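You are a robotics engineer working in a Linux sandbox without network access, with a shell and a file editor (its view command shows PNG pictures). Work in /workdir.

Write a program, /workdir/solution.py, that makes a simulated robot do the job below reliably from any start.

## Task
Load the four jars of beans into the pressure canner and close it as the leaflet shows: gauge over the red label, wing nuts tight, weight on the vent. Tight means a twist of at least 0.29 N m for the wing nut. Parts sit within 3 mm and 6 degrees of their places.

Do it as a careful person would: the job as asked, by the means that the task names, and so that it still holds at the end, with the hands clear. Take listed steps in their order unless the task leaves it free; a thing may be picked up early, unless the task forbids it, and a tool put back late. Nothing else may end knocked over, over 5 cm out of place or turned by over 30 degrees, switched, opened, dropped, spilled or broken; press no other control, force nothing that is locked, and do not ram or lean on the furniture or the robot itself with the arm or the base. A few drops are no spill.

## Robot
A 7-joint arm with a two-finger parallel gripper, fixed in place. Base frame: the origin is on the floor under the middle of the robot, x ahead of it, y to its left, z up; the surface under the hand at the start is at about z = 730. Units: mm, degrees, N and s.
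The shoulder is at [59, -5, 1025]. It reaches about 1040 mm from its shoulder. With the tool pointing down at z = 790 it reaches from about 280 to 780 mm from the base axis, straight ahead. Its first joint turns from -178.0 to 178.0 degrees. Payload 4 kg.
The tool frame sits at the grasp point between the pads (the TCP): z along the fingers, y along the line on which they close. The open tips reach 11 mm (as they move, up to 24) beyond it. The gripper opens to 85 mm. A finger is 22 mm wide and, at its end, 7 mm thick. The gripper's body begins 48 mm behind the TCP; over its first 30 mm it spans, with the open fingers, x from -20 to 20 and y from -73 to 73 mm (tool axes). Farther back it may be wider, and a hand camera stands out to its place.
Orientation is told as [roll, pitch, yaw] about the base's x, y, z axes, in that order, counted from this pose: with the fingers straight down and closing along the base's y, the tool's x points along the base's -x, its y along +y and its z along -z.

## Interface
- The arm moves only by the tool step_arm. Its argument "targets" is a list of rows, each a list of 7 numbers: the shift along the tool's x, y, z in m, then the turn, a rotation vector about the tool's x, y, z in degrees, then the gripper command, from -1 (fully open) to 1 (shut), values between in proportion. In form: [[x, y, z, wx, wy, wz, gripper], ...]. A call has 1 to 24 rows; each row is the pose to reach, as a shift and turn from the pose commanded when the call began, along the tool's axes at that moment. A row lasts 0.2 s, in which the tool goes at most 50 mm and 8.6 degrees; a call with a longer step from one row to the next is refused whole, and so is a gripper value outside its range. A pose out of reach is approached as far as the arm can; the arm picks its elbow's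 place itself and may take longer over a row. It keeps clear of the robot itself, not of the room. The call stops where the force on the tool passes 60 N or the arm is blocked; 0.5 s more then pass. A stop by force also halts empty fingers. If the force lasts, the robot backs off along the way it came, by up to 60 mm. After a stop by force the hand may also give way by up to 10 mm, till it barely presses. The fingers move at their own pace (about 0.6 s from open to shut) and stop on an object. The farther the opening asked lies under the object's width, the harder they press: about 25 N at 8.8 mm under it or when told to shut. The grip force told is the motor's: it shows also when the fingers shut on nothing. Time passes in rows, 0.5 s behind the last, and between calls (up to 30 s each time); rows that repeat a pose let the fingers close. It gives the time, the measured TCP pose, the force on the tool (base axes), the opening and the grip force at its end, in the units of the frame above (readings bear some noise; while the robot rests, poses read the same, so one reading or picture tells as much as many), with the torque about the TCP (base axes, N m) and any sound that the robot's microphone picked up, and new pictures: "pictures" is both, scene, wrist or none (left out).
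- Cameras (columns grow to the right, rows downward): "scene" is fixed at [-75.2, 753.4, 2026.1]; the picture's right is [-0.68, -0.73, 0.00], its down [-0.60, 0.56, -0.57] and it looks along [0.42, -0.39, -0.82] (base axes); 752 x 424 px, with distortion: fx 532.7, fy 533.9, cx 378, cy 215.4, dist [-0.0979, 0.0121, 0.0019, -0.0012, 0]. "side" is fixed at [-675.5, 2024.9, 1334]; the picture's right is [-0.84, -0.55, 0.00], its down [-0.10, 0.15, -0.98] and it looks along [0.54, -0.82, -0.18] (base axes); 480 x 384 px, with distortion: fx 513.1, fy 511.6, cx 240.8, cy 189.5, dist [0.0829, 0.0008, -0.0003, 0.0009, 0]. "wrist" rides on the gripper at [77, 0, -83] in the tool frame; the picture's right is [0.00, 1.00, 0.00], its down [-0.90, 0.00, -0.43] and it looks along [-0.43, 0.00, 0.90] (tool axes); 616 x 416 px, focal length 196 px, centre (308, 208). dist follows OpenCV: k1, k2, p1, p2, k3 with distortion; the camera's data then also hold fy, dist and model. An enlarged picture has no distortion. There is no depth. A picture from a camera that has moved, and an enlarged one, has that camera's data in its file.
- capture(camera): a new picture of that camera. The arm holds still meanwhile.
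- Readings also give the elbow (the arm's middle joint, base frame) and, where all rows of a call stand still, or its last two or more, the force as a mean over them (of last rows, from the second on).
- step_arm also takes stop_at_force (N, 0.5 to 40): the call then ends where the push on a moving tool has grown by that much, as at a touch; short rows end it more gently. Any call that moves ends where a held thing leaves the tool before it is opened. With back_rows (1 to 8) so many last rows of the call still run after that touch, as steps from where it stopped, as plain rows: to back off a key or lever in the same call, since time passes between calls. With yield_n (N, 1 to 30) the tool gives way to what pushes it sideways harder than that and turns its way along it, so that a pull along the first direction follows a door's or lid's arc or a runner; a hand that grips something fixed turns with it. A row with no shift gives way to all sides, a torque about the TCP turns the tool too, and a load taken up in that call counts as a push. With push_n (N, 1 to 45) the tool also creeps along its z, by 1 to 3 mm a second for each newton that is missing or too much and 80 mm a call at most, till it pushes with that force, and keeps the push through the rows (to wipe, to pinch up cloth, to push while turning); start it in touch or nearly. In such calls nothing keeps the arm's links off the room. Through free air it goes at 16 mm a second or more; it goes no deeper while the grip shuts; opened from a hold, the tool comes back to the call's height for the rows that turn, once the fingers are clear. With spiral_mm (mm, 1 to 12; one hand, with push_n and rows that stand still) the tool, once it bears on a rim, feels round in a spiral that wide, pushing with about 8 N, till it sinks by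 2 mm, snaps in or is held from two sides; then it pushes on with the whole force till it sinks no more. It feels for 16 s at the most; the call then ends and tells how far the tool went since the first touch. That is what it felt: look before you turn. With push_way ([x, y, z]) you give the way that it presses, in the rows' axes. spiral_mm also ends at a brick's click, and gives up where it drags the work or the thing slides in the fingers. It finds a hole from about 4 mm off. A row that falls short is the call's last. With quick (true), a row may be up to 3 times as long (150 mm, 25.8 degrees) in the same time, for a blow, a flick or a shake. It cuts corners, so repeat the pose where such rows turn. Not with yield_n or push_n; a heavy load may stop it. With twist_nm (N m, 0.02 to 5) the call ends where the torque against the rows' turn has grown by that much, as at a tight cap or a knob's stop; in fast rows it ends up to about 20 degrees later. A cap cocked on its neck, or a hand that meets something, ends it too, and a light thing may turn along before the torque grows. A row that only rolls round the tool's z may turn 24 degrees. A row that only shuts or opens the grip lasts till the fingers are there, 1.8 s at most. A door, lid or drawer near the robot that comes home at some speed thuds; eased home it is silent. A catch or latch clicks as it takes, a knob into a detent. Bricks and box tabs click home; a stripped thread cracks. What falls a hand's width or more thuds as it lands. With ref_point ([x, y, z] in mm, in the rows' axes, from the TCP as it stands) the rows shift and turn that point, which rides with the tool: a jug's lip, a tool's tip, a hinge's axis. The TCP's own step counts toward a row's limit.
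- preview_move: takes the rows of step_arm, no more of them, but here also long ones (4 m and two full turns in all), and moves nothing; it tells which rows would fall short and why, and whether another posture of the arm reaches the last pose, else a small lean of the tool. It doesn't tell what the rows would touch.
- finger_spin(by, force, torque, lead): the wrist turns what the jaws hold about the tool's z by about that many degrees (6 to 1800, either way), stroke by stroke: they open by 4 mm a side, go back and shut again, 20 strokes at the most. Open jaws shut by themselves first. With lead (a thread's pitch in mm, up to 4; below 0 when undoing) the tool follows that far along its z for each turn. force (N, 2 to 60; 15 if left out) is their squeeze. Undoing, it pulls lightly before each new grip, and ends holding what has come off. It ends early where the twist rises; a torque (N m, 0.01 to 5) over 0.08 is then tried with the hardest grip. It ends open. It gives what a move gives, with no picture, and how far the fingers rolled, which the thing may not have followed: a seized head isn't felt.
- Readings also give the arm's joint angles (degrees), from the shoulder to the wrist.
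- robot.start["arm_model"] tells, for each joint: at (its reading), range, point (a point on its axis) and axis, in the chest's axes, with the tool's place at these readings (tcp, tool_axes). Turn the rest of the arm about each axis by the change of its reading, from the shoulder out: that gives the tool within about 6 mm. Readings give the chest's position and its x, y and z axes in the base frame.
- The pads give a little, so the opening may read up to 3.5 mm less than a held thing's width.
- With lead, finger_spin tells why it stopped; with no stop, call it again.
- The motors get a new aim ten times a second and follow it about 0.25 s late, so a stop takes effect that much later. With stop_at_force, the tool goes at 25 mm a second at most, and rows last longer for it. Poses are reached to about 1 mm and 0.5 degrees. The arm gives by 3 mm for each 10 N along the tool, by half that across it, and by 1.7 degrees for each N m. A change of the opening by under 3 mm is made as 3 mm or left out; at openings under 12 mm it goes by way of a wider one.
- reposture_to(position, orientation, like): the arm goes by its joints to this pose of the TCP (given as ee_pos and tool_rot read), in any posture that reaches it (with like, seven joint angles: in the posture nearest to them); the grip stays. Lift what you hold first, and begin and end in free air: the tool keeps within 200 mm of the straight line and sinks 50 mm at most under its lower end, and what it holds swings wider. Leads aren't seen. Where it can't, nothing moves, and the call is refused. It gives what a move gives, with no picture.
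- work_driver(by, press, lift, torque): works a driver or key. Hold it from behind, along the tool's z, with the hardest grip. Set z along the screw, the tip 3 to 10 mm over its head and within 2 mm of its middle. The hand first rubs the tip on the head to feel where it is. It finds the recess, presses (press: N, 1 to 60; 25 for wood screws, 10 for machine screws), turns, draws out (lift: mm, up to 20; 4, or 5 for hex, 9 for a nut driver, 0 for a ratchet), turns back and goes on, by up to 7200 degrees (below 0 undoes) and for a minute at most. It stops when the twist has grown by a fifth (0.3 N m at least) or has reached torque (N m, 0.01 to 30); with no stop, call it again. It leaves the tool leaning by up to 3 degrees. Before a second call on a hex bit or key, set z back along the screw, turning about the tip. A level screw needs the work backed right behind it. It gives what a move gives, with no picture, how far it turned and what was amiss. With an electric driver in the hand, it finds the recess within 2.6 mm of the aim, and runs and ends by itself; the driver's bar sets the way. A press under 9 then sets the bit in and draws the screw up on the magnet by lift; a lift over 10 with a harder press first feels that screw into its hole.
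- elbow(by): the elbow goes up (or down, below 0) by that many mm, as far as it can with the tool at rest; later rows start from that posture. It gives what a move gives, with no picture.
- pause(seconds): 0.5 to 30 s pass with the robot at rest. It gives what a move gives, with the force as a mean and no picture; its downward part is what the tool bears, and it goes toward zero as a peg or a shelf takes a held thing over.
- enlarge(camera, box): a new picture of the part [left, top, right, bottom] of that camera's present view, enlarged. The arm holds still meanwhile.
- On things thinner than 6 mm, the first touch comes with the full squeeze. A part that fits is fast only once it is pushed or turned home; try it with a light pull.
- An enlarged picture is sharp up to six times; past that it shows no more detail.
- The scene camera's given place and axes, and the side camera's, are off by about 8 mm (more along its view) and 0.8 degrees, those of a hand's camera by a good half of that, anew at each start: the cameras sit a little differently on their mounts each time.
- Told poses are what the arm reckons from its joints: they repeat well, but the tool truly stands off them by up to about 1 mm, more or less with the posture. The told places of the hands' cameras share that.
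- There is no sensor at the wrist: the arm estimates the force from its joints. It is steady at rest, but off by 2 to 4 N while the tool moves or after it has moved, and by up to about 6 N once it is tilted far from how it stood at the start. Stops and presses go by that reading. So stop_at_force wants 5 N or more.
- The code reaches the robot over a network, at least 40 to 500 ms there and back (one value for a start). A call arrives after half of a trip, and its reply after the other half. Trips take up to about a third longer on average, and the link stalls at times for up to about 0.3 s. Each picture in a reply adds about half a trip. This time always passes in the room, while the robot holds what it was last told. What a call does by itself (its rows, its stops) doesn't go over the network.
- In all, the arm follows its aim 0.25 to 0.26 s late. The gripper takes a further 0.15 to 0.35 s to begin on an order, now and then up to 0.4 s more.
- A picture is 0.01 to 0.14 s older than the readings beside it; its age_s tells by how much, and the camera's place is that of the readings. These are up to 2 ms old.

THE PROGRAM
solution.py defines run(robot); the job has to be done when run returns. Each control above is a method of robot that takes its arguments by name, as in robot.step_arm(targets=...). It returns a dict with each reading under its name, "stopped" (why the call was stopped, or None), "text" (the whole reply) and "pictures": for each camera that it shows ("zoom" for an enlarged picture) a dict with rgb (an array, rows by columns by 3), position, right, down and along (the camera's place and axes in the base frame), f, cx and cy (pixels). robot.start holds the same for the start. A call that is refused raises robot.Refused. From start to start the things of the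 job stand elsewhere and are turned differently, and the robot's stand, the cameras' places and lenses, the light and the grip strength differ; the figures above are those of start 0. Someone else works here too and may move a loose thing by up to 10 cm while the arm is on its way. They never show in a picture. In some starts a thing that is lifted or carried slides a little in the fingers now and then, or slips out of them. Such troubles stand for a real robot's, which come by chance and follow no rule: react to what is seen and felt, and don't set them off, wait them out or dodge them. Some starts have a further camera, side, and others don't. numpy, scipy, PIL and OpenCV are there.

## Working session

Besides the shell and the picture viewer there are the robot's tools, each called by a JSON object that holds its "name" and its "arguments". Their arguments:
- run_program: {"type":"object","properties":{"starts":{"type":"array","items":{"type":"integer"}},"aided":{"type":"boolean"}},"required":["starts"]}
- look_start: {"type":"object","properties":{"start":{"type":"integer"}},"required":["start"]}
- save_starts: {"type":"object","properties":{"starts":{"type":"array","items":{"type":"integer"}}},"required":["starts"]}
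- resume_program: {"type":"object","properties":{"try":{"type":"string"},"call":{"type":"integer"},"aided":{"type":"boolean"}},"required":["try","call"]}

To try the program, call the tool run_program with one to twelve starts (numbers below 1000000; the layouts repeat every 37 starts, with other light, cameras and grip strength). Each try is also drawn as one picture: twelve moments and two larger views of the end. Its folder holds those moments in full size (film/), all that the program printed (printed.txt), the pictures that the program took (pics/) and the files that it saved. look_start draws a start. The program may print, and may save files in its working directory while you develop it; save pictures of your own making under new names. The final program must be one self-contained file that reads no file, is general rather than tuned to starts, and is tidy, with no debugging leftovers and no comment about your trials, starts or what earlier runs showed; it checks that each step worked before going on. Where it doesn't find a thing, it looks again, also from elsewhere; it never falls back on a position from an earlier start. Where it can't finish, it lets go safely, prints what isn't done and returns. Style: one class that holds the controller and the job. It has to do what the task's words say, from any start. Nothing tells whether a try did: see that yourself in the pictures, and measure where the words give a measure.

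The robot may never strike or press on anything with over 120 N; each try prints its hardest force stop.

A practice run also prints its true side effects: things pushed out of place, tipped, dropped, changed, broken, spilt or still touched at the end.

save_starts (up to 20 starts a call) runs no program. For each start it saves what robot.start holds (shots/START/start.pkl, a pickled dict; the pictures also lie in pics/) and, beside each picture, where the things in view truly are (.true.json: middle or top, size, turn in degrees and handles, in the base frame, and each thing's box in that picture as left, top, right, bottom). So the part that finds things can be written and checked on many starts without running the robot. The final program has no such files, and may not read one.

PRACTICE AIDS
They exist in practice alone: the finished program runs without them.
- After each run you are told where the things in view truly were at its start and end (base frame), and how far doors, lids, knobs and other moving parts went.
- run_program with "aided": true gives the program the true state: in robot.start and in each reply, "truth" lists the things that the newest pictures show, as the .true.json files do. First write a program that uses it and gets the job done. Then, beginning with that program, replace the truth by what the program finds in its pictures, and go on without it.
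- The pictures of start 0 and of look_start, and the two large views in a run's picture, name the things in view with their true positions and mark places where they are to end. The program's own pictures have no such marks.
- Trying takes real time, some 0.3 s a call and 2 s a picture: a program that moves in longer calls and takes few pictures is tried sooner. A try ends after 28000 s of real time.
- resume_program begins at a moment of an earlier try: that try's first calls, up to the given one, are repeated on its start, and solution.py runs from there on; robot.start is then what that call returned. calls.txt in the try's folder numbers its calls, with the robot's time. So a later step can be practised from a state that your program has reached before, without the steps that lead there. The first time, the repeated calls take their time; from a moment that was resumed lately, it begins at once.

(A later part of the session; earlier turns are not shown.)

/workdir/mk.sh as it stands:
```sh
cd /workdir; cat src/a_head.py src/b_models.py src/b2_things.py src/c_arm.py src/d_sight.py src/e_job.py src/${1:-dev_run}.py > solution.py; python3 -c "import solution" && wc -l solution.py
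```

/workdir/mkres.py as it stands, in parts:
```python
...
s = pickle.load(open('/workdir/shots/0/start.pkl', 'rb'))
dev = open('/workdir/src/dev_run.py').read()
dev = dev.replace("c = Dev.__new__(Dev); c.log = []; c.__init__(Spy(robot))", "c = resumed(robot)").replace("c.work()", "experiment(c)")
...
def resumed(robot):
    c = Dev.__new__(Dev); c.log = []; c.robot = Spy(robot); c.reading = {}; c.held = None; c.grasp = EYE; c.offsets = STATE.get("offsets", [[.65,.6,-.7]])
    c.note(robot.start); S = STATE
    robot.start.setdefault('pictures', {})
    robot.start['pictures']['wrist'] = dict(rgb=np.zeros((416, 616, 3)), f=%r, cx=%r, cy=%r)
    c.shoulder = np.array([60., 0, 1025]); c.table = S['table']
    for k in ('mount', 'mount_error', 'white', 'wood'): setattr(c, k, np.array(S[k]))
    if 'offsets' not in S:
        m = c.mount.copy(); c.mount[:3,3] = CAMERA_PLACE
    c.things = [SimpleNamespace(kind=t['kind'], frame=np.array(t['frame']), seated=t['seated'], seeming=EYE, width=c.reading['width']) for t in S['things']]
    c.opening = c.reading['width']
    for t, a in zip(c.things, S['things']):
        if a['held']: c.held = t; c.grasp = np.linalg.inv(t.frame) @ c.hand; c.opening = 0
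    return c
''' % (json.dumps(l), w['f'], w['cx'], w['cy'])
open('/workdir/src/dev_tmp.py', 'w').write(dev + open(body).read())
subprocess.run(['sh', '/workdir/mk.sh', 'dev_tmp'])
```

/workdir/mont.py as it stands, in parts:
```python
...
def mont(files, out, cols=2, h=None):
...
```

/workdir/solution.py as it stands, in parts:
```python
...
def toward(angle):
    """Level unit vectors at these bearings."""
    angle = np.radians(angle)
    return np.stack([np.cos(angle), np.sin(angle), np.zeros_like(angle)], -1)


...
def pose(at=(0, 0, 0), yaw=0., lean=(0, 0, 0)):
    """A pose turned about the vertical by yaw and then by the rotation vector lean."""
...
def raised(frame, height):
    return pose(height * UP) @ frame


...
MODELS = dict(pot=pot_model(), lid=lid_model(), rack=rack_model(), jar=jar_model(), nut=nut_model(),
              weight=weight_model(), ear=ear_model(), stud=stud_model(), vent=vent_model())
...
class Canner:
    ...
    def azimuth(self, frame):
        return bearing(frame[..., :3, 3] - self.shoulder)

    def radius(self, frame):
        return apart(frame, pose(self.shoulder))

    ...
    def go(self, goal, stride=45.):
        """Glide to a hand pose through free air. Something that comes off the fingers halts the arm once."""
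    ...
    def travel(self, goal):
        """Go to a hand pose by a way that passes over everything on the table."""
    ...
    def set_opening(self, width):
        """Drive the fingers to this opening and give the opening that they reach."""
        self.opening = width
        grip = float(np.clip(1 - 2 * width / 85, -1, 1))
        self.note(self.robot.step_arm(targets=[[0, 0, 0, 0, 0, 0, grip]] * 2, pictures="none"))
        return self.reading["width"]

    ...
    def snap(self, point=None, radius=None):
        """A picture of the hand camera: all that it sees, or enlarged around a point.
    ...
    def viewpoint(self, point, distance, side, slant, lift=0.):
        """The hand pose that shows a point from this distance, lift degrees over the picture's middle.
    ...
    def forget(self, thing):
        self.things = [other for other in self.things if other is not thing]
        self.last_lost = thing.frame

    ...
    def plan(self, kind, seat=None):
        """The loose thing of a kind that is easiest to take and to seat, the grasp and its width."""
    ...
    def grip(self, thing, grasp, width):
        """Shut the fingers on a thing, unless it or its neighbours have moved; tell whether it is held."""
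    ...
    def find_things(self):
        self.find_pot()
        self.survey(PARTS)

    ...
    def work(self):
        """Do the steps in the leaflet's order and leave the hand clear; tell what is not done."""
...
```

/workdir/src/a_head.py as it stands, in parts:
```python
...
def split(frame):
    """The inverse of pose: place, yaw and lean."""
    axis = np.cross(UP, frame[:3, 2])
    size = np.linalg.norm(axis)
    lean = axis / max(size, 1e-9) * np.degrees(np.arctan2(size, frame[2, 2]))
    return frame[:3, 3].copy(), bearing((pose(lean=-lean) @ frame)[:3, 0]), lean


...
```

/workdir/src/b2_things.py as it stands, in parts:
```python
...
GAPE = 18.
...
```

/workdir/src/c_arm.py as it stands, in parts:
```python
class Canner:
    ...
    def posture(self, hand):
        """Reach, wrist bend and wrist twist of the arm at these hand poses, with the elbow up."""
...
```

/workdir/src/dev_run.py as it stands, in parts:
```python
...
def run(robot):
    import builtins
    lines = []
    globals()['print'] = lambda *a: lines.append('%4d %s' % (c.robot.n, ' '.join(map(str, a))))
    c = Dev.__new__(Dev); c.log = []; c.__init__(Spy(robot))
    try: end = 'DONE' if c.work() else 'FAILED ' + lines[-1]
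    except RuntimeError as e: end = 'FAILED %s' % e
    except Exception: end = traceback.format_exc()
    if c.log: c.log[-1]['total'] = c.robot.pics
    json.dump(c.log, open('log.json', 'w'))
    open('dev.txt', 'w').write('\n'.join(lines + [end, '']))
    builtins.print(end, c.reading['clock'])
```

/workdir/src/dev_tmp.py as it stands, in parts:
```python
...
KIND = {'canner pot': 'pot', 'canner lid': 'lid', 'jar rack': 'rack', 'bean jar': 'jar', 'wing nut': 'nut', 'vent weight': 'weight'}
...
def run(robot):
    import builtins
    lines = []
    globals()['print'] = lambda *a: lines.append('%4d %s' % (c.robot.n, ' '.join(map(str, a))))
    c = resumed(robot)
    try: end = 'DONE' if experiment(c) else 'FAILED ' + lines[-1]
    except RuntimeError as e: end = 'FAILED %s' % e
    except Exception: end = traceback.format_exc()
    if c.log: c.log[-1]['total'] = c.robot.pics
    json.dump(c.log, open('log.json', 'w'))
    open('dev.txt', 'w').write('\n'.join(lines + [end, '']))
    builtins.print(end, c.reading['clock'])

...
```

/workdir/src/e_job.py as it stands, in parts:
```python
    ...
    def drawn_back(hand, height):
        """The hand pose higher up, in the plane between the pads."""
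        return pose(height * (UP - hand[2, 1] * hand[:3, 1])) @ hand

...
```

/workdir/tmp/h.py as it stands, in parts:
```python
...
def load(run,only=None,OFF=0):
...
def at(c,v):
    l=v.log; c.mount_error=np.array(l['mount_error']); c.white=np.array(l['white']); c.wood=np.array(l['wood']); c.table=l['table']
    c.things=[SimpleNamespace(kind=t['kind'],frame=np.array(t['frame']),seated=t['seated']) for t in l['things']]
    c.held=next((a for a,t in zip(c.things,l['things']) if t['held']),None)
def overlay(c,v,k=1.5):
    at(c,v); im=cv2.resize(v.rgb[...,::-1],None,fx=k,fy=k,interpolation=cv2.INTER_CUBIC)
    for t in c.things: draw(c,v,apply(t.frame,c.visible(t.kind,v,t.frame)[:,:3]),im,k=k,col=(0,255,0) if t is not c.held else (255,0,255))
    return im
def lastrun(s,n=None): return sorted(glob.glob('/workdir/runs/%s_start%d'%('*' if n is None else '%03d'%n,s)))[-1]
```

```bash
cd /workdir; cat mont.py; ls runs/036_start37/pics/*.png | sort -t/ -k4 -n | xargs -n1 basename | sort -n | tail -150 | tr '\n' ' '; sed -n 590,642p runs/036_start37/calls.txt | awk '{printf "%s;", $0} END {print ""}'
```

```text
import sys, cv2, numpy as np
def mont(files, out, cols=2, h=None):
    ims=[cv2.imread(f) if isinstance(f,str) else f for f in files]
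    if h: ims=[cv2.resize(i,(int(i.shape[1]*h/i.shape[0]),h),interpolation=cv2.INTER_AREA if h<i.shape[0] else cv2.INTER_CUBIC) for i in ims]
    H=max(i.shape[0] for i in ims); W=max(i.shape[1] for i in ims)
    rows=(len(ims)+cols-1)//cols
    M=np.zeros((rows*H,cols*W,3),np.uint8)
    for k,i in enumerate(ims):
        M[k//cols*H:k//cols*H+i.shape[0],k%cols*W:k%cols*W+i.shape[1]]=i
    cv2.imwrite(out,M)
if __name__=='__main__':
    mont(sys.argv[4:],sys.argv[1],int(sys.argv[2]),int(sys.argv[3]))
419_zoom.png 422_zoom.png 430_zoom.png 438_zoom.png 447_zoom.png 455_zoom.png 464_zoom.png 473_zoom.png 481_zoom.png 490_zoom.png 498_zoom.png 507_zoom.png 515_zoom.png 524_zoom.png 540_wrist.png 541_zoom.png 542_zoom.png 547_zoom.png 549_zoom.png 551_zoom.png 555_zoom.png 556_zoom.png 558_zoom.png 560_zoom.png 563_zoom.png 566_zoom.png 569_zoom.png 577_zoom.png 585_zoom.png 593_zoom.png 602_zoom.png 610_zoom.png 619_zoom.png 627_zoom.png 635_zoom.png 644_zoom.png 652_zoom.png 660_zoom.png 669_zoom.png 686_wrist.png 687_zoom.png 691_zoom.png 694_zoom.png 702_wrist.png 703_zoom.png 707_wrist.png 713_wrist.png 717_wrist.png 719_wrist.png 720_zoom.png 725_wrist.png 726_zoom.png 732_wrist.png 736_wrist.png 737_zoom.png 743_wrist.png 744_zoom.png 745_zoom.png 749_wrist.png 750_zoom.png 752_wrist.png 753_zoom.png 755_wrist.png 758_wrist.png 762_wrist.png 766_wrist.png 768_wrist.png 769_zoom.png 770_zoom.png 772_wrist.png 773_zoom.png 774_zoom.png 776_wrist.png 777_zoom.png 778_zoom.png 780_wrist.png 782_wrist.png 784_wrist.png 786_wrist.png 788_wrist.png 789_zoom.png 791_wrist.png 792_zoom.png 793_zoom.png 795_wrist.png 799_wrist.png 804_wrist.png 805_zoom.png 806_zoom.png 807_zoom.png 813_wrist.png 814_zoom.png 815_zoom.png 819_wrist.png 821_wrist.png 822_zoom.png 824_wrist.png 827_wrist.png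 830_wrist.png 834_wrist.png 836_wrist.png 837_zoom.png 838_zoom.png 840_wrist.png 842_zoom.png 844_wrist.png 845_zoom.png 846_zoom.png 848_wrist.png 850_wrist.png 852_wrist.png 854_wrist.png 855_zoom.png 857_wrist.png 858_zoom.png 860_wrist.png 861_zoom.png 863_wrist.png 864_zoom.png 868_wrist.png 872_wrist.png 873_zoom.png 879_wrist.png 880_zoom.png 884_wrist.png 885_zoom.png 887_wrist.png 889_zoom.png 891_wrist.png 894_wrist.png 897_wrist.png 901_wrist.png 903_wrist.png 904_zoom.png 905_zoom.png 906_zoom.png 908_wrist.png 909_zoom.png 910_zoom.png 912_wrist.png 913_zoom.png 914_zoom.png 916_wrist.png 918_wrist.png 920_wrist.png 922_wrist.png 924_wrist.png 926_wrist.png 927_zoom.png 929_wrist.png 590 1238.4 s step_arm;591 1240.2 s step_arm;592 1245.5 s step_arm;593 1250.5 s step_arm;594 1250.8 s enlarge;595 1252.0 s step_arm;596 1254.9 s step_arm;597 1260.1 s step_arm;598 1262.5 s step_arm;599 1264.3 s step_arm;600 1269.5 s step_arm;601 1274.6 s step_arm;602 1274.9 s enlarge;603 1276.1 s step_arm;604 1278.9 s step_arm;605 1284.2 s step_arm;606 1286.4 s step_arm;607 1288.2 s step_arm;608 1293.4 s step_arm;609 1298.4 s step_arm;610 1298.8 s enlarge;611 1300.0 s step_arm;612 1302.8 s step_arm;613 1308.0 s step_arm;614 1309.0 s step_arm;615 1310.5 s step_arm;616 1312.1 s step_arm;617 1313.1 s step_arm;618 1314.7 s step_arm;619 1315.7 s step_arm;620 1317.5 s step_arm;621 1321.9 s step_arm;622 1323.1 s step_arm;623 1328.3 s step_arm;624 1329.3 s step_arm;625 1330.5 s step_arm;626 1332.1 s step_arm;627 1332.4 s capture;628 1333.3 s enlarge;629 1334.6 s step_arm;630 1340.8 s step_arm;631 1342.7 s step_arm;632 1343.0 s enlarge;633 1344.8 s step_arm;634 1345.1 s enlarge;635 1347.6 s step_arm;636 1350.0 s step_arm;637 1352.1 s step_arm;638 1353.1 s step_arm;639 1358.3 s step_arm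;640 1359.5 s step_arm;641 1360.6 s step_arm;642 1360.9 s capture;
```

```bash
cd /workdir; P=runs/036_start37/pics; python3 mont.py tmp/m.png 3 330 $P/687_zoom.png $P/694_zoom.png $P/702_wrist.png $P/703_zoom.png $P/707_wrist.png $P/713_wrist.png $P/720_zoom.png $P/725_wrist.png $P/726_zoom.png
```

```text
(no output)
```

View /workdir/tmp/m.png

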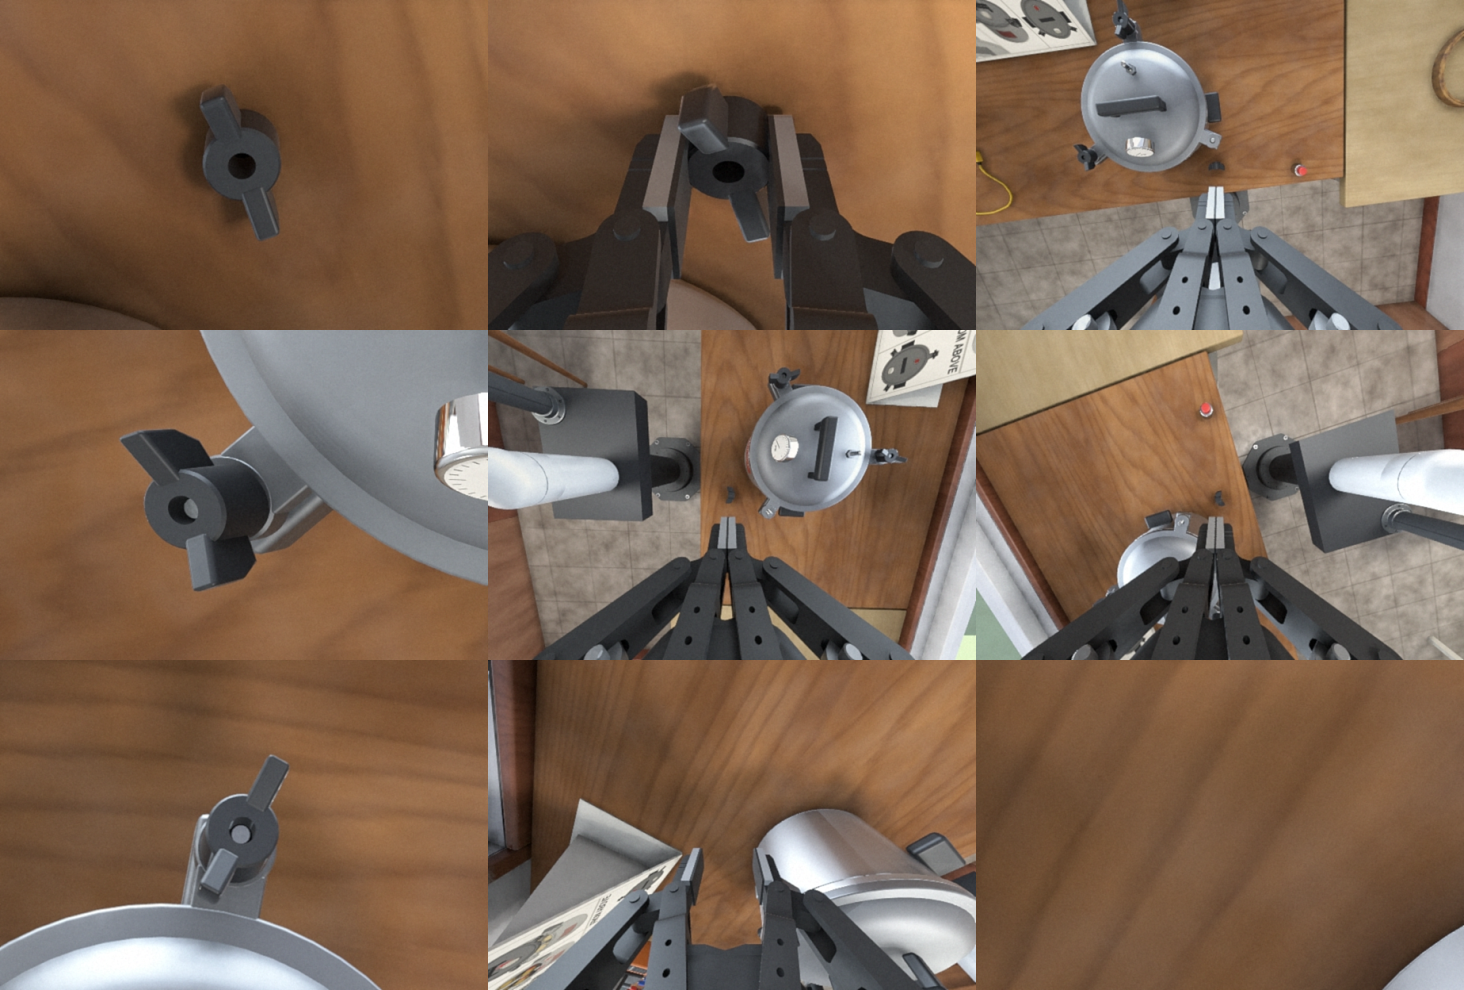

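```bash
cd /workdir; cp solution.py /tmp/sol_036.py; cp -r src /tmp/src_bak4
cat > mkexp.py <<'EOF'
"usage: mkexp.py body.py -> solution.py that runs experiment(c) from the start"
import sys, subprocess
dev = open('/workdir/src/dev_run.py').read().replace("c.work()", "experiment(c)")
open('/workdir/src/dev_tmp.py', 'w').write(dev + open(sys.argv[1]).read())
subprocess.run(['sh', '/workdir/mk.sh', 'dev_tmp'])
EOF
cat > tmp/e9.py <<'EOF'
def experiment(c):
    c.find_things()
    rng = np.random.default_rng(int(c.things[0].frame[0, 3] * 1000))
    pot = c.things[0].frame
    for kind in ('nut', 'weight', 'nut', 'nut', 'jar', 'jar'):
        try:
            c.scan = lambda *a: None
            thing, grasp, width = c.plan(kind)
            if not c.grip(thing, grasp, width): continue
            c.go(raised(c.hand, rng.uniform(90, 160)))
            p = c.hand[:3, 3]
            out = toward(c.azimuth(c.hand)) * max(0, 450 - c.radius(c.hand))
            c.go(pose(p + out, lean=rng.uniform(25, 45) * toward(c.azimuth(c.hand) - 90 + rng.uniform(-70, 70))) @ pose(-p) @ c.hand)
            c.held = None; c.forget(thing); c.set_opening(85)
            print('dropped', kind, thing.frame[:3, 3])
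            c.go(raised(c.hand, 60))
        except RuntimeError as e:
            print(kind, e); c.held = None; c.forget(thing)
    c.set_opening(85)
    c.travel(c.viewpoint(np.r_[pot[:2, 3] * .85, c.table], 520, 0, 0)); c.snap()
    T = list(c.robot.truth)
    for t in T:
        print(t['name'], t['centre'], t['yaw'], t['tilt'], t['foot_top_z'])
    for t in T:
        if t['tilt'] > 10 and t['centre'][2] > 700:
            p = np.array(t['centre'])
            for side, slant in ((0, 0), (rng.uniform(-100, 100), 20)):
                off = np.r_[rng.uniform(-50, 50, 2), 0]
                c.travel(c.viewpoint(p + off, 420, side, slant, 8))
                c.snap(); c.snap(p + off, 110); c.snap(p, MODELS[KIND[t['name']]].extent + 15)
    return True
EOF
python3 mkexp.py tmp/e9.py
```

```text
1418 solution.py
```

{"name": "run_program", "arguments": {"starts": [1,2,3,4,5], "aided": true}}

```text
start 1: the program ran to its end; ended at 227 s after 143 calls; force stops 0; side effects: cn nut0 on the floor; picture: runs/037_start1/film.png
truly, at the start (base frame, mm): canner pot middle [505.0, 535.0, 813.0], turned -45.0 degrees; jar rack middle [297.0, 764.0, 792.0], turned -66.0 degrees; bean jar middle [145.0, 615.0, 782.0], turned 44.0 degrees; bean jar middle [240.0, 536.0, 782.0], turned -84.0 degrees; bean jar middle [413.0, 357.0, 782.0], turned 55.0 degrees; bean jar middle [327.0, 428.0, 782.0], turned -140.0 degrees; canner lid middle [738.0, 349.0, 768.0], turned -46.0 degrees; vent weight middle [660.0, 126.0, 750.0], turned -31.0 degrees; wing nut middle [478.0, 263.0, 742.0], turned -59.0 degrees; wing nut middle [560.0, 283.0, 742.0], turned -6.0 degrees; wing nut middle [613.0, 227.0, 742.0], turned 0.0 degrees
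truly, at the end (base frame, mm): canner pot middle [505.0, 535.0, 813.0], turned -45.0 degrees; jar rack middle [297.0, 764.0, 792.0], turned -66.0 degrees; bean jar middle [168.0, 649.0, 782.0], turned 31.0 degrees; bean jar middle [222.0, 578.0, 782.0], turned -68.0 degrees; bean jar middle [413.0, 357.0, 782.0], turned 55.0 degrees; bean jar middle [327.0, 428.0, 782.0], turned -140.0 degrees; canner lid middle [738.0, 349.0, 768.0], turned -46.0 degrees; vent weight middle [791.0, 141.0, 746.0], turned -13.0 degrees; wing nut middle [563.0, -553.0, 11.0], turned 106.0 degrees; wing nut middle [562.0, 376.0, 742.0], turned 144.0 degrees; wing nut middle [693.0, 193.0, 742.0], turned -89.0 degrees
DONE 226.1

start 2: the program ran to its end; ended at 251 s after 144 calls; force stops 0; side effects: cn jar1 on the floor; cn jar0 was dropped, not set down; cn jar1 was dropped, not set down; picture: runs/037_start2/film.png
truly, at the start (base frame, mm): canner pot middle [558.0, 357.0, 813.0], turned -48.0 degrees; jar rack middle [368.0, 591.0, 792.0], turned -30.0 degrees; bean jar middle [100.0, 538.0, 782.0], turned -3.0 degrees; bean jar middle [425.0, 217.0, 782.0], turned -94.0 degrees; bean jar middle [245.0, 369.0, 782.0], turned -31.0 degrees; bean jar middle [306.0, 307.0, 782.0], turned -40.0 degrees; canner lid middle [867.0, 202.0, 768.0], turned 149.0 degrees; vent weight middle [746.0, -4.0, 750.0], turned 123.0 degrees; wing nut middle [629.0, 117.0, 742.0], turned -26.0 degrees; wing nut middle [653.0, -17.0, 742.0], turned 131.0 degrees; wing nut middle [602.0, 21.0, 742.0], turned 50.0 degrees
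truly, at the end (base frame, mm): canner pot middle [558.0, 357.0, 813.0], turned -48.0 degrees; jar rack middle [368.0, 591.0, 792.0], turned -30.0 degrees; bean jar middle [95.0, 577.0, 782.0], turned 2.0 degrees; bean jar middle [627.0, -111.0, 28.0], turned 174.0 degrees; bean jar middle [245.0, 369.0, 782.0], turned -31.0 degrees; bean jar middle [306.0, 307.0, 782.0], turned -40.0 degrees; canner lid middle [867.0, 202.0, 768.0], turned 149.0 degrees; vent weight middle [746.0, -4.0, 750.0], turned 123.0 degrees; wing nut middle [763.0, 30.0, 742.0], turned -44.0 degrees; wing nut middle [774.0, -145.0, 742.0], turned 145.0 degrees; wing nut middle [644.0, -12.0, 742.0], turned 50.0 degrees
DONE 250.7

start 3: the program ran to its end; ended at 317 s after 183 calls; force stops 0; side effects: cn weight was dropped, not set down; cn jar2 was dropped, not set down; cn jar3 was dropped, not set down; picture: runs/037_start3/film.png
truly, at the start (base frame, mm): canner pot middle [468.0, 372.0, 813.0], turned -40.0 degrees; jar rack middle [283.0, 565.0, 792.0], turned -47.0 degrees; bean jar middle [87.0, 601.0, 782.0], turned -165.0 degrees; bean jar middle [56.0, 470.0, 782.0], turned 99.0 degrees; bean jar middle [159.0, 382.0, 782.0], turned -28.0 degrees; bean jar middle [251.0, 318.0, 782.0], turned -20.0 degrees; canner lid middle [747.0, 153.0, 768.0], turned -91.0 degrees; vent weight middle [612.0, -63.0, 750.0], turned 36.0 degrees; wing nut middle [309.0, 269.0, 742.0], turned -161.0 degrees; wing nut middle [415.0, 124.0, 742.0], turned 3.0 degrees; wing nut middle [544.0, 38.0, 742.0], turned 156.0 degrees
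truly, at the end (base frame, mm): canner pot middle [502.0, 394.0, 813.0], turned -45.0 degrees; jar rack middle [283.0, 565.0, 792.0], turned -47.0 degrees; bean jar middle [87.0, 601.0, 782.0], turned -165.0 degrees; bean jar middle [56.0, 470.0, 782.0], turned 99.0 degrees; bean jar middle [170.0, 478.0, 782.0], turned -19.0 degrees; bean jar middle [288.0, 428.0, 782.0], turned -5.0 degrees; canner lid middle [747.0, 153.0, 768.0], turned -91.0 degrees; vent weight middle [591.0, -103.0, 746.0], turned 125.0 degrees; wing nut middle [342.0, 303.0, 742.0], turned 174.0 degrees; wing nut middle [604.0, 96.0, 741.0], turned 176.0 degrees; wing nut middle [180.0, -149.0, 57.0], turned 87.0 degrees
DONE 315.7

start 4: the program ran to its end; ended at 194 s after 101 calls; force stops 0; side effects: none; picture: runs/037_start4/film.png
truly, at the start (base frame, mm): canner pot middle [421.0, 457.0, 813.0], turned -45.0 degrees; jar rack middle [219.0, 693.0, 792.0], turned 148.0 degrees; bean jar middle [-10.0, 656.0, 782.0], turned -120.0 degrees; bean jar middle [93.0, 570.0, 782.0], turned -19.0 degrees; bean jar middle [160.0, 508.0, 782.0], turned -28.0 degrees; bean jar middle [247.0, 392.0, 782.0], turned -19.0 degrees; canner lid middle [774.0, 320.0, 768.0], turned -101.0 degrees; vent weight middle [557.0, 210.0, 750.0], turned -40.0 degrees; wing nut middle [309.0, 287.0, 742.0], turned -44.0 degrees; wing nut middle [487.0, 284.0, 742.0], turned 40.0 degrees; wing nut middle [443.0, 217.0, 742.0], turned 34.0 degrees
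truly, at the end (base frame, mm): canner pot middle [436.0, 479.0, 813.0], turned -43.0 degrees; jar rack middle [219.0, 693.0, 792.0], turned 148.0 degrees; bean jar middle [-10.0, 656.0, 782.0], turned -120.0 degrees; bean jar middle [93.0, 570.0, 782.0], turned -19.0 degrees; bean jar middle [160.0, 508.0, 782.0], turned -28.0 degrees; bean jar middle [247.0, 392.0, 782.0], turned -19.0 degrees; canner lid middle [774.0, 320.0, 768.0], turned -101.0 degrees; vent weight middle [584.0, 230.0, 750.0], turned -21.0 degrees; wing nut middle [204.0, 346.0, 741.0], turned -30.0 degrees; wing nut middle [487.0, 284.0, 742.0], turned 40.0 degrees; wing nut middle [625.0, 291.0, 741.0], turned -79.0 degrees
Traceback (most recent call last):
  File "solution.py", line 1381, in run
    try: end = 'DONE' if experiment(c) else 'FAILED ' + lines[-1]
                         ~~~~~~~~~~^^^
  File "solution.py", line 1396, in experiment
    if not c.grip(thing, grasp, width): continue
           ~~~~~~^^^^^^^^^^^^^^^^^^^^^
  File "solution.py", line 969, in grip
    if self.descend(frame @ grasp) and self.measure(thing.kind, frame) is not None:
       ~~~~~~~~~~~~^^^^^^^^^^^^^^^
  File "solution.py", line 447, in descend
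    arrived = self.move(goal, stride, stop_at_force=force)
  File "solution.py", line 429, in move
    return self.follow(path, **guard)
           ~~~~~~~~~~~^^^^^^^^^^^^^^^
  File "solution.py", line 401, in follow
    if not self.note(self.robot.step_arm(targets=rows, pictures="none", **guard)):
                     ~~~~~~~~~~~~~~~~~~~^^^^^^^^^^^^^^^^^^^^^^^^^^^^^^^^^^^^^^^^
  File "solution.py", line 1349, in f
    r = a(*p, **k)
Refused: row 1 steps farther than a row can; nothing moved
 193.2

start 5: the program ran to its end; ended at 218 s after 145 calls; force stops 0; side effects: none; picture: runs/037_start5/film.png
truly, at the start (base frame, mm): canner pot middle [510.0, 472.0, 813.0], turned -49.0 degrees; jar rack middle [252.0, 714.0, 792.0], turned -124.0 degrees; bean jar middle [38.0, 639.0, 782.0], turned 30.0 degrees; bean jar middle [144.0, 553.0, 782.0], turned -46.0 degrees; bean jar middle [238.0, 487.0, 782.0], turned -41.0 degrees; bean jar middle [289.0, 417.0, 782.0], turned 25.0 degrees; canner lid middle [752.0, 272.0, 768.0], turned -130.0 degrees; vent weight middle [693.0, 21.0, 750.0], turned -141.0 degrees; wing nut middle [545.0, 195.0, 742.0], turned 104.0 degrees; wing nut middle [360.0, 346.0, 742.0], turned -11.0 degrees; wing nut middle [537.0, 106.0, 742.0], turned 119.0 degrees
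truly, at the end (base frame, mm): canner pot middle [510.0, 472.0, 813.0], turned -49.0 degrees; jar rack middle [252.0, 714.0, 792.0], turned -124.0 degrees; bean jar middle [58.0, 668.0, 782.0], turned 23.0 degrees; bean jar middle [154.0, 580.0, 782.0], turned -49.0 degrees; bean jar middle [238.0, 487.0, 782.0], turned -41.0 degrees; bean jar middle [289.0, 417.0, 782.0], turned 25.0 degrees; canner lid middle [752.0, 272.0, 768.0], turned -130.0 degrees; vent weight middle [628.0, 92.0, 746.0], turned -169.0 degrees; wing nut middle [479.0, 306.0, 741.0], turned -63.0 degrees; wing nut middle [360.0, 346.0, 742.0], turned -11.0 degrees; wing nut middle [601.0, 145.0, 742.0], turned 101.0 degrees
DONE 217.9
```

```bash
cd /workdir; for s in 1 2 3 4 5; do echo == $s; grep -v "measure\|plan" runs/037_start$s/dev.txt | cut -c1-200; done; grep -h "plan\|measure" runs/037_start4/dev.txt | tail -5
```

```text
== 1
  56   SOUND 94.8 heard: thud
  56 dropped nut [626.6 235.6 882.5]
  70   SOUND 117.1 heard: thud
  70 dropped weight [674.8 132.1 868.8]
  84   SOUND 139.8 heard: thud
  84 dropped nut [566.5 297.1 858.5]
  99   SOUND 163.7 heard: thud, thud, thud
  99 dropped nut [492.3 259.1 860.8]
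 114   SOUND 189.6 heard: thud
 114 dropped jar [181.3 673.  891.6]
 129   SOUND 210.7 heard: thud
 129 dropped jar [214.3 580.8 855. ]
 133 canner pot [505.0, 535.0, 813.0] -45.0 0 [730.0, 897.0]
 133 jar rack [297.0, 764.0, 792.0] -66.0 0 [730.0, 854.0]
 133 bean jar [168.0, 649.0, 782.0] 31.0 0 [730.0, 834.0]
 133 bean jar [222.0, 578.0, 782.0] -68.0 0 [730.0, 834.0]
 133 bean jar [413.0, 357.0, 782.0] 55.0 0 [730.0, 834.0]
 133 bean jar [327.0, 428.0, 782.0] -140.0 0 [730.0, 834.0]
 133 canner lid [738.0, 349.0, 768.0] -46.0 0 [730.0, 807.0]
 133 vent weight [791.0, 141.0, 746.0] -13.0 87 [724.0, 768.0]
 133 wing nut [563.0, -553.0, 11.0] 106.0 90 [-8.0, 30.0]
 133 wing nut [562.0, 376.0, 742.0] 144.0 0 [730.0, 754.0]
 133 wing nut [693.0, 193.0, 742.0] -89.0 0 [730.0, 754.0]
DONE
== 2
  73   SOUND 136.2 heard: thud
  73 dropped nut [637.9 111.5 879.6]
  82 MISSED weight [0.6 0.1 6.7]
  99   SOUND 181.5 heard: thud
  99 dropped nut [665.  -27.3 881.1]
 111 MISSED nut [-0.4 -1.   0.8]
 125   SOUND 223.8 heard: thud, thud
 125 dropped jar [465.7 279.8 889.6]
 139   SOUND 243.9 heard: thud
 139 dropped jar [ 91.6 583.3 881.8]
 144 canner pot [558.0, 357.0, 813.0] -48.0 0 [730.0, 897.0]
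 144 jar rack [368.0, 591.0, 792.0] -30.0 0 [730.0, 854.0]
 144 bean jar [95.0, 577.0, 782.0] 2.0 0 [730.0, 834.0]
 144 bean jar [627.0, -111.0, 28.0] 174.0 91 [-10.0, 66.0]
 144 bean jar [245.0, 369.0, 782.0] -31.0 0 [730.0, 834.0]
 144 bean jar [306.0, 307.0, 782.0] -40.0 0 [730.0, 834.0]
 144 canner lid [867.0, 202.0, 768.0] 149.0 0 [730.0, 807.0]
 144 vent weight [746.0, -4.0, 750.0] 123.0 0 [730.0, 770.0]
 144 wing nut [763.0, 30.0, 742.0] -44.0 0 [730.0, 754.0]
 144 wing nut [774.0, -145.0, 742.0] 145.0 0 [730.0, 754.0]
 144 wing nut [644.0, -12.0, 742.0] 50.0 0 [730.0, 754.0]
DONE
== 3
  84   SOUND 155.7 heard: thud
  84 dropped nut [495.4 146.7 884.7]
  98   SOUND 180.4 heard: thud
  98 dropped weight [626.9 -63.  875.4]
 112   SOUND 204.9 heard: thud, thud
 112 dropped nut [554.8  24.3 850.9]
 130   SOUND 240.8 heard: thud
 130 dropped nut [377.4 331.  824.9]
 145   SOUND 266.0 heard: thud
 145 dropped jar [162.3 485.6 868.5]
 158   SOUND 286.0 heard: thud
 158 dropped jar [279.  437.2 886.3]
 162 canner pot [502.0, 394.0, 813.0] -45.0 0 [730.0, 897.0]
 162 jar rack [283.0, 565.0, 792.0] -47.0 0 [730.0, 854.0]
 162 bean jar [87.0, 601.0, 782.0] -165.0 0 [730.0, 834.0]
 162 bean jar [56.0, 470.0, 782.0] 99.0 0 [730.0, 834.0]
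 162 bean jar [170.0, 478.0, 782.0] -19.0 0 [730.0, 834.0]
 162 bean jar [288.0, 428.0, 782.0] -5.0 0 [730.0, 834.0]
 162 canner lid [747.0, 153.0, 768.0] -91.0 0 [730.0, 807.0]
 162 vent weight [591.0, -103.0, 746.0] 125.0 90 [727.0, 765.0]
 162 wing nut [342.0, 303.0, 742.0] 174.0 0 [730.0, 754.0]
 162 wing nut [604.0, 96.0, 741.0] 176.0 90 [722.0, 760.0]
 162 wing nut [180.0, -149.0, 57.0] 87.0 90 [38.0, 76.0]
DONE
== 4
  58   SOUND 112.1 heard: thud
  58 dropped nut [471.4 225.  883.7]
  73   SOUND 141.7 heard: thud
  73 dropped weight [577.1 220.6 885.4]
  90   SOUND 174.0 heard: thud
  90 dropped nut [365.5 348.9 836.6]
Traceback (most recent call last):
  File "solution.py", line 1381, in run
    try: end = 'DONE' if experiment(c) else 'FAILED ' + lines[-1]
                         ~~~~~~~~~~^^^
  File "solution.py", line 1396, in experiment
    if not c.grip(thing, grasp, width): continue
           ~~~~~~^^^^^^^^^^^^^^^^^^^^^
  File "solution.py", line 969, in grip
  File "solution.py", line 447, in descend
    arrived = self.move(goal, stride, stop_at_force=force)
  File "solution.py", line 429, in move
    return self.follow(path, **guard)
           ~~~~~~~~~~~^^^^^^^^^^^^^^^
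  File "solution.py", line 401, in follow
    if not self.note(self.robot.step_arm(targets=rows, pictures="none", **guard)):
                     ~~~~~~~~~~~~~~~~~~~^^^^^^^^^^^^^^^^^^^^^^^^^^^^^^^^^^^^^^^^
  File "solution.py", line 1349, in f
    r = a(*p, **k)
Refused: row 1 steps farther than a row can; nothing moved

== 5
  57 MISSED nut [-0.3  0.6  0.7]
  73   SOUND 120.9 heard: thud
  73 dropped weight [713.4  21.7 845.9]
  80 LOST nut
  95   SOUND 157.9 heard: thud
  95 dropped nut [547.3 213.2 851.5]
 110   SOUND 178.9 heard: thud
 110 dropped jar [168.7 588.9 866.4]
 123   SOUND 197.2 heard: thud
 123 dropped jar [ 67.9 682.1 866.3]
 128 canner pot [510.0, 472.0, 813.0] -49.0 0 [730.0, 897.0]
 128 jar rack [252.0, 714.0, 792.0] -124.0 0 [730.0, 854.0]
 128 bean jar [58.0, 668.0, 782.0] 23.0 0 [730.0, 834.0]
 128 bean jar [154.0, 580.0, 782.0] -49.0 0 [730.0, 834.0]
 128 bean jar [238.0, 487.0, 782.0] -41.0 0 [730.0, 834.0]
 128 bean jar [289.0, 417.0, 782.0] 25.0 0 [730.0, 834.0]
 128 canner lid [752.0, 272.0, 768.0] -130.0 0 [730.0, 807.0]
 128 vent weight [628.0, 92.0, 746.0] -169.0 87 [724.0, 768.0]
 128 wing nut [479.0, 306.0, 741.0] -63.0 90 [722.0, 760.0]
 128 wing nut [360.0, 346.0, 742.0] -11.0 0 [730.0, 754.0]
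 128 wing nut [601.0, 145.0, 742.0] 101.0 0 [730.0, 754.0]
DONE
  74 plan nut 3.3 180 [ 0.  8. -0.] [311.  284.9 729.8]
  85   measure nut 0.74 [-0.1 -0.5  0. ] [0.  0.  0.8] true[-1.1  0.9  0.2] tilt 0/0
  87   measure nut 0.71 [-0.1  0.7  0. ] [0.  0.  0.9] true[-1.   1.1  0.2] tilt 0/0
  91 plan nut 13.4 -90 [16. -0.  0.] [488.3 283.3 729.8]
    if self.descend(frame @ grasp) and self.measure(thing.kind, frame) is not None:
```

```bash
cd /workdir; tail -12 runs/037_start4/calls.txt; cat > tmp/t12.py <<'EOF'
from h import *
c,V,T=load(lastrun(4,37))
for v in V[-4:]:
    print(v.tag, split(v.hand), c.posture(v.hand), c.azimuth(v.hand))
at(c,V[-1])
for t in c.things: print(t.kind, split(t.frame))
mont([overlay(c,v,1) for v in V[-4:]],'m.png')
EOF
cd tmp; python3 t12.py; grep -n "STOP" ../runs/037_start4/dev.txt
```

```text
89 172.0 s step_arm
90 174.0 s step_arm
91 175.2 s step_arm
92 177.2 s step_arm
93 178.3 s step_arm
94 183.5 s step_arm
95 186.8 s step_arm
96 188.1 s step_arm
97 189.3 s step_arm
98 189.7 s enlarge
99 191.2 s step_arm
100 193.2 s step_arm
close_up confirm grip experiment (array([313.46, 282.76, 889.94]), np.float64(135.9439460294379), array([ 5.34,  5.65, -0.  ])) (np.float64(417.7679043122643), np.float64(46.92180381133038), np.float64(101.47286493663383)) 48.138978495833044
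close_up measure grip experiment (array([312.8 , 285.2 , 757.14]), np.float64(134.7129169937669), array([ 5.99,  5.51, -0.  ])) (np.float64(381.03652270333765), np.float64(23.527565476385), np.float64(112.03806012312062)) 48.45801663922416
close_up measure grip experiment (array([312.83, 285.37, 757.32]), np.float64(134.36194395046937), array([ 6.06,  5.47, -0.  ])) (np.float64(380.7927376541226), np.float64(23.458828399935033), np.float64(111.79715121844377)) 48.47188185171131
close_up confirm grip experiment (array([470.22, 288.36, 939.41]), np.float64(-21.349533446437214), array([16.03,  6.08, -0.  ])) (np.float64(530.311803652236), np.float64(61.13575318725621), np.float64(-36.420111711219)) 35.11112971601411
pot (array([410.05, 443.65, 729.82]), np.float64(45.55689609808272), array([0., 0., 0.]))
lid (array([758.69, 323.71, 729.82]), np.float64(-11.110896114365422), array([0., 0., 0.]))
rack (array([219.25, 690.65, 729.82]), np.float64(13.320443800092383), array([0., 0., 0.]))
jar (array([161.73, 504.61, 729.82]), np.float64(4.306825327294823), array([0., 0., 0.]))
jar (array([ 94.33, 566.58, 729.82]), np.float64(0.8696905535606951), array([0., 0., 0.]))
nut (array([488.27, 283.25, 729.82]), np.float64(40.37079536880456), array([0., 0., 0.]))
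jar (array([248.73, 391.51, 729.82]), np.float64(3.29190219163719), array([0., 0., 0.]))
jar (array([ -8.34, 653.02, 729.82]), np.float64(-14.81307502809979), array([0., 0., 0.]))
```

```bash
cd /workdir; sed -i 's/c.held = None; c.grasp = EYE;/c.held = None; c.grasp = EYE; c.last_lost = None;/; s/seeming=EYE, /home=np.array(t["frame"]), /' mkres.py; cat > tmp/e10.py <<'EOF'
def experiment(c):
    print(c.reading['text'])
    follow = c.follow
    def pieces(path, **g):
        ok = follow(path, **g)
        print(len(path), ok, 'want', *split(path[-1]), 'got', *split(c.hand), c.reading['joint angles'], c.reading['stopped'], c.reading['text'][:300])
        return ok
    c.follow = pieces
    c.things = [t for t in c.things if not (t.kind == 'nut' and t.frame[0, 3] < 400)]
    thing, grasp, width = c.plan('nut')
    c.set_opening(width + GAPE)
    c.travel(c.drawn_back(thing.frame @ grasp, 130))
    return True
EOF
python3 mkres.py 037_start4 90 tmp/e10.py
```

```text
1416 solution.py
```

{"name": "resume_program", "arguments": {"try": "037_start4", "call": 91, "aided": true}}

```text
start 4: the program ran to its end; ended at 189 s after 6 calls; force stops 0; side effects: none; picture: runs/038_start4/film.png
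truly, at the start (base frame, mm): canner pot middle [421.0, 457.0, 813.0], turned -45.0 degrees; jar rack middle [219.0, 693.0, 792.0], turned 148.0 degrees; bean jar middle [-10.0, 656.0, 782.0], turned -120.0 degrees; bean jar middle [93.0, 570.0, 782.0], turned -19.0 degrees; bean jar middle [160.0, 508.0, 782.0], turned -28.0 degrees; bean jar middle [247.0, 392.0, 782.0], turned -19.0 degrees; canner lid middle [774.0, 320.0, 768.0], turned -101.0 degrees; vent weight middle [557.0, 210.0, 750.0], turned -40.0 degrees; wing nut middle [309.0, 287.0, 742.0], turned -44.0 degrees; wing nut middle [487.0, 284.0, 742.0], turned 40.0 degrees; wing nut middle [443.0, 217.0, 742.0], turned 34.0 degrees
truly, at the end (base frame, mm): canner pot middle [436.0, 479.0, 813.0], turned -43.0 degrees; jar rack middle [219.0, 693.0, 792.0], turned 148.0 degrees; bean jar middle [-10.0, 656.0, 782.0], turned -120.0 degrees; bean jar middle [93.0, 570.0, 782.0], turned -19.0 degrees; bean jar middle [160.0, 508.0, 782.0], turned -28.0 degrees; bean jar middle [247.0, 392.0, 782.0], turned -19.0 degrees; canner lid middle [774.0, 320.0, 768.0], turned -101.0 degrees; vent weight middle [584.0, 230.0, 750.0], turned -21.0 degrees; wing nut middle [204.0, 346.0, 741.0], turned -30.0 degrees; wing nut middle [487.0, 284.0, 742.0], turned 40.0 degrees; wing nut middle [625.0, 291.0, 741.0], turned -79.0 degrees
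DONE 189.1
```

```bash
cd /workdir; cat runs/038_start4/dev.txt | cut -c1-700
```

```text
   0 clock: 175.2
ee_pos: [357.5, 337.3, 921.2]
tool_rot: [36.7, 11.1, -39.3]
ft_force: [0.8, 0.9, 2.3]
ft_torque: [-0.32, 0.37, -0.28]
width: 85.1
finger_force: 0.1
joint angles: [86.3, 23.1, 64.1, 134.9, 86.0, -41.2, 7.9]
elbow: [80.1, 169.9, 1410.2]
joints allow a turn about the tool's z of: [180.0, -170.0]
chest position: [0.1, -0.0, 1024.9]
chest axes: [[1.0, 0.0, 0.0], [0.0, 1.0, 0.0], [0.0, 0.0, 1.0]]
   0 plan nut 13.4 -90 [16. -0.  0.] [488.3 283.3 729.8]
   2 1 True want [358.6 337.  941.8] 137.1079963011209 [ 34.6 -15.9   0. ] got [358.9 336.7 942. ] 137.1079963011209 [ 34.6 -15.9   0. ] [89.1, 18.2, 65.1, 132.9, 93.8, -37.3, 0.1] None clock: 178.1
ee_pos: [357.6, 337.3, 943.2]
tool_rot: [36.7, 11.1, -39.2]
ft_force: [1.9, 1.1, -0.2]
ft_torque: [-0.13, 0.4, 0.01]
width: 65.4
finger_force: 0.0
joint angles: [89.1, 18.2, 65.1, 132.9, 93.8, -37.3, 0.1]
elbow: [70.9, 137.1, 1423.2]
joints allow a turn about the tool's z of: [170.0, -1
   4 43 True want [491.4 279.6 941.8] -49.62920463119549 [12.2 10.4 -0. ] got [471.2 290.4 941.9] -20.429251489681395 [15.6  6.1 -0. ] [65.8, 69.6, 105.5, 89.5, 99.2, -117.2, -175.4] None clock: 186.7
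ee_pos: [469.9, 291.0, 943.1]
tool_rot: [-12.6, -11.1, 160.8]
ft_force: [1.7, 0.1, 1.0]
ft_torque: [-0.11, 0.46, 0.05]
width: 65.4
finger_force: 0.1
joint angles: [65.8, 69.6, 105.5, 89.5, 99.2, -117.2, -175.4]
elbow: [235.0, 356.0, 1165.8]
out of reach, approached as far as the arm can
   5 7 True want [491.4 279.6 941.8] -49.62920463119549 [12.2 10.4 -0. ] got [471.  288.9 940.9] -20.939086721111593 [15.7  6.  -0. ] [65.8, 69.5, 105.4, 90.0, 99.3, -117.0, -175.4] None clock: 187.9
ee_pos: [469.7, 289.5, 942.1]
tool_rot: [-12.7, -11.1, 160.3]
ft_force: [2.2, 1.0, 1.2]
ft_torque: [-0.05, 0.51, -0.13]
width: 65.4
finger_force: 0.0
joint angles: [65.8, 69.5, 105.4, 90.0, 99.3, -117.0, -175.4]
elbow: [235.0, 356.0, 1165.8]
out of reach, approached as far as the arm ca
   6 7 True want [491.4 279.6 886.1] -49.629204631195485 [12.2 10.4 -0. ] got [470.7 286.9 939.4] -21.374711320690693 [15.7  6.4 -0. ] [65.4, 69.6, 105.1, 90.1, 99.4, -117.2, -175.6] None clock: 189.1
ee_pos: [469.4, 287.5, 940.6]
tool_rot: [-12.5, -11.6, 159.9]
ft_force: [1.6, 2.0, 0.9]
ft_torque: [-0.22, 0.46, -0.09]
width: 65.4
finger_force: 0.1
joint angles: [65.4, 69.6, 105.1, 90.1, 99.4, -117.2, -175.6]
elbow: [236.9, 355.1, 1166.1]
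out of reach, approached as far as the arm ca
DONE
```

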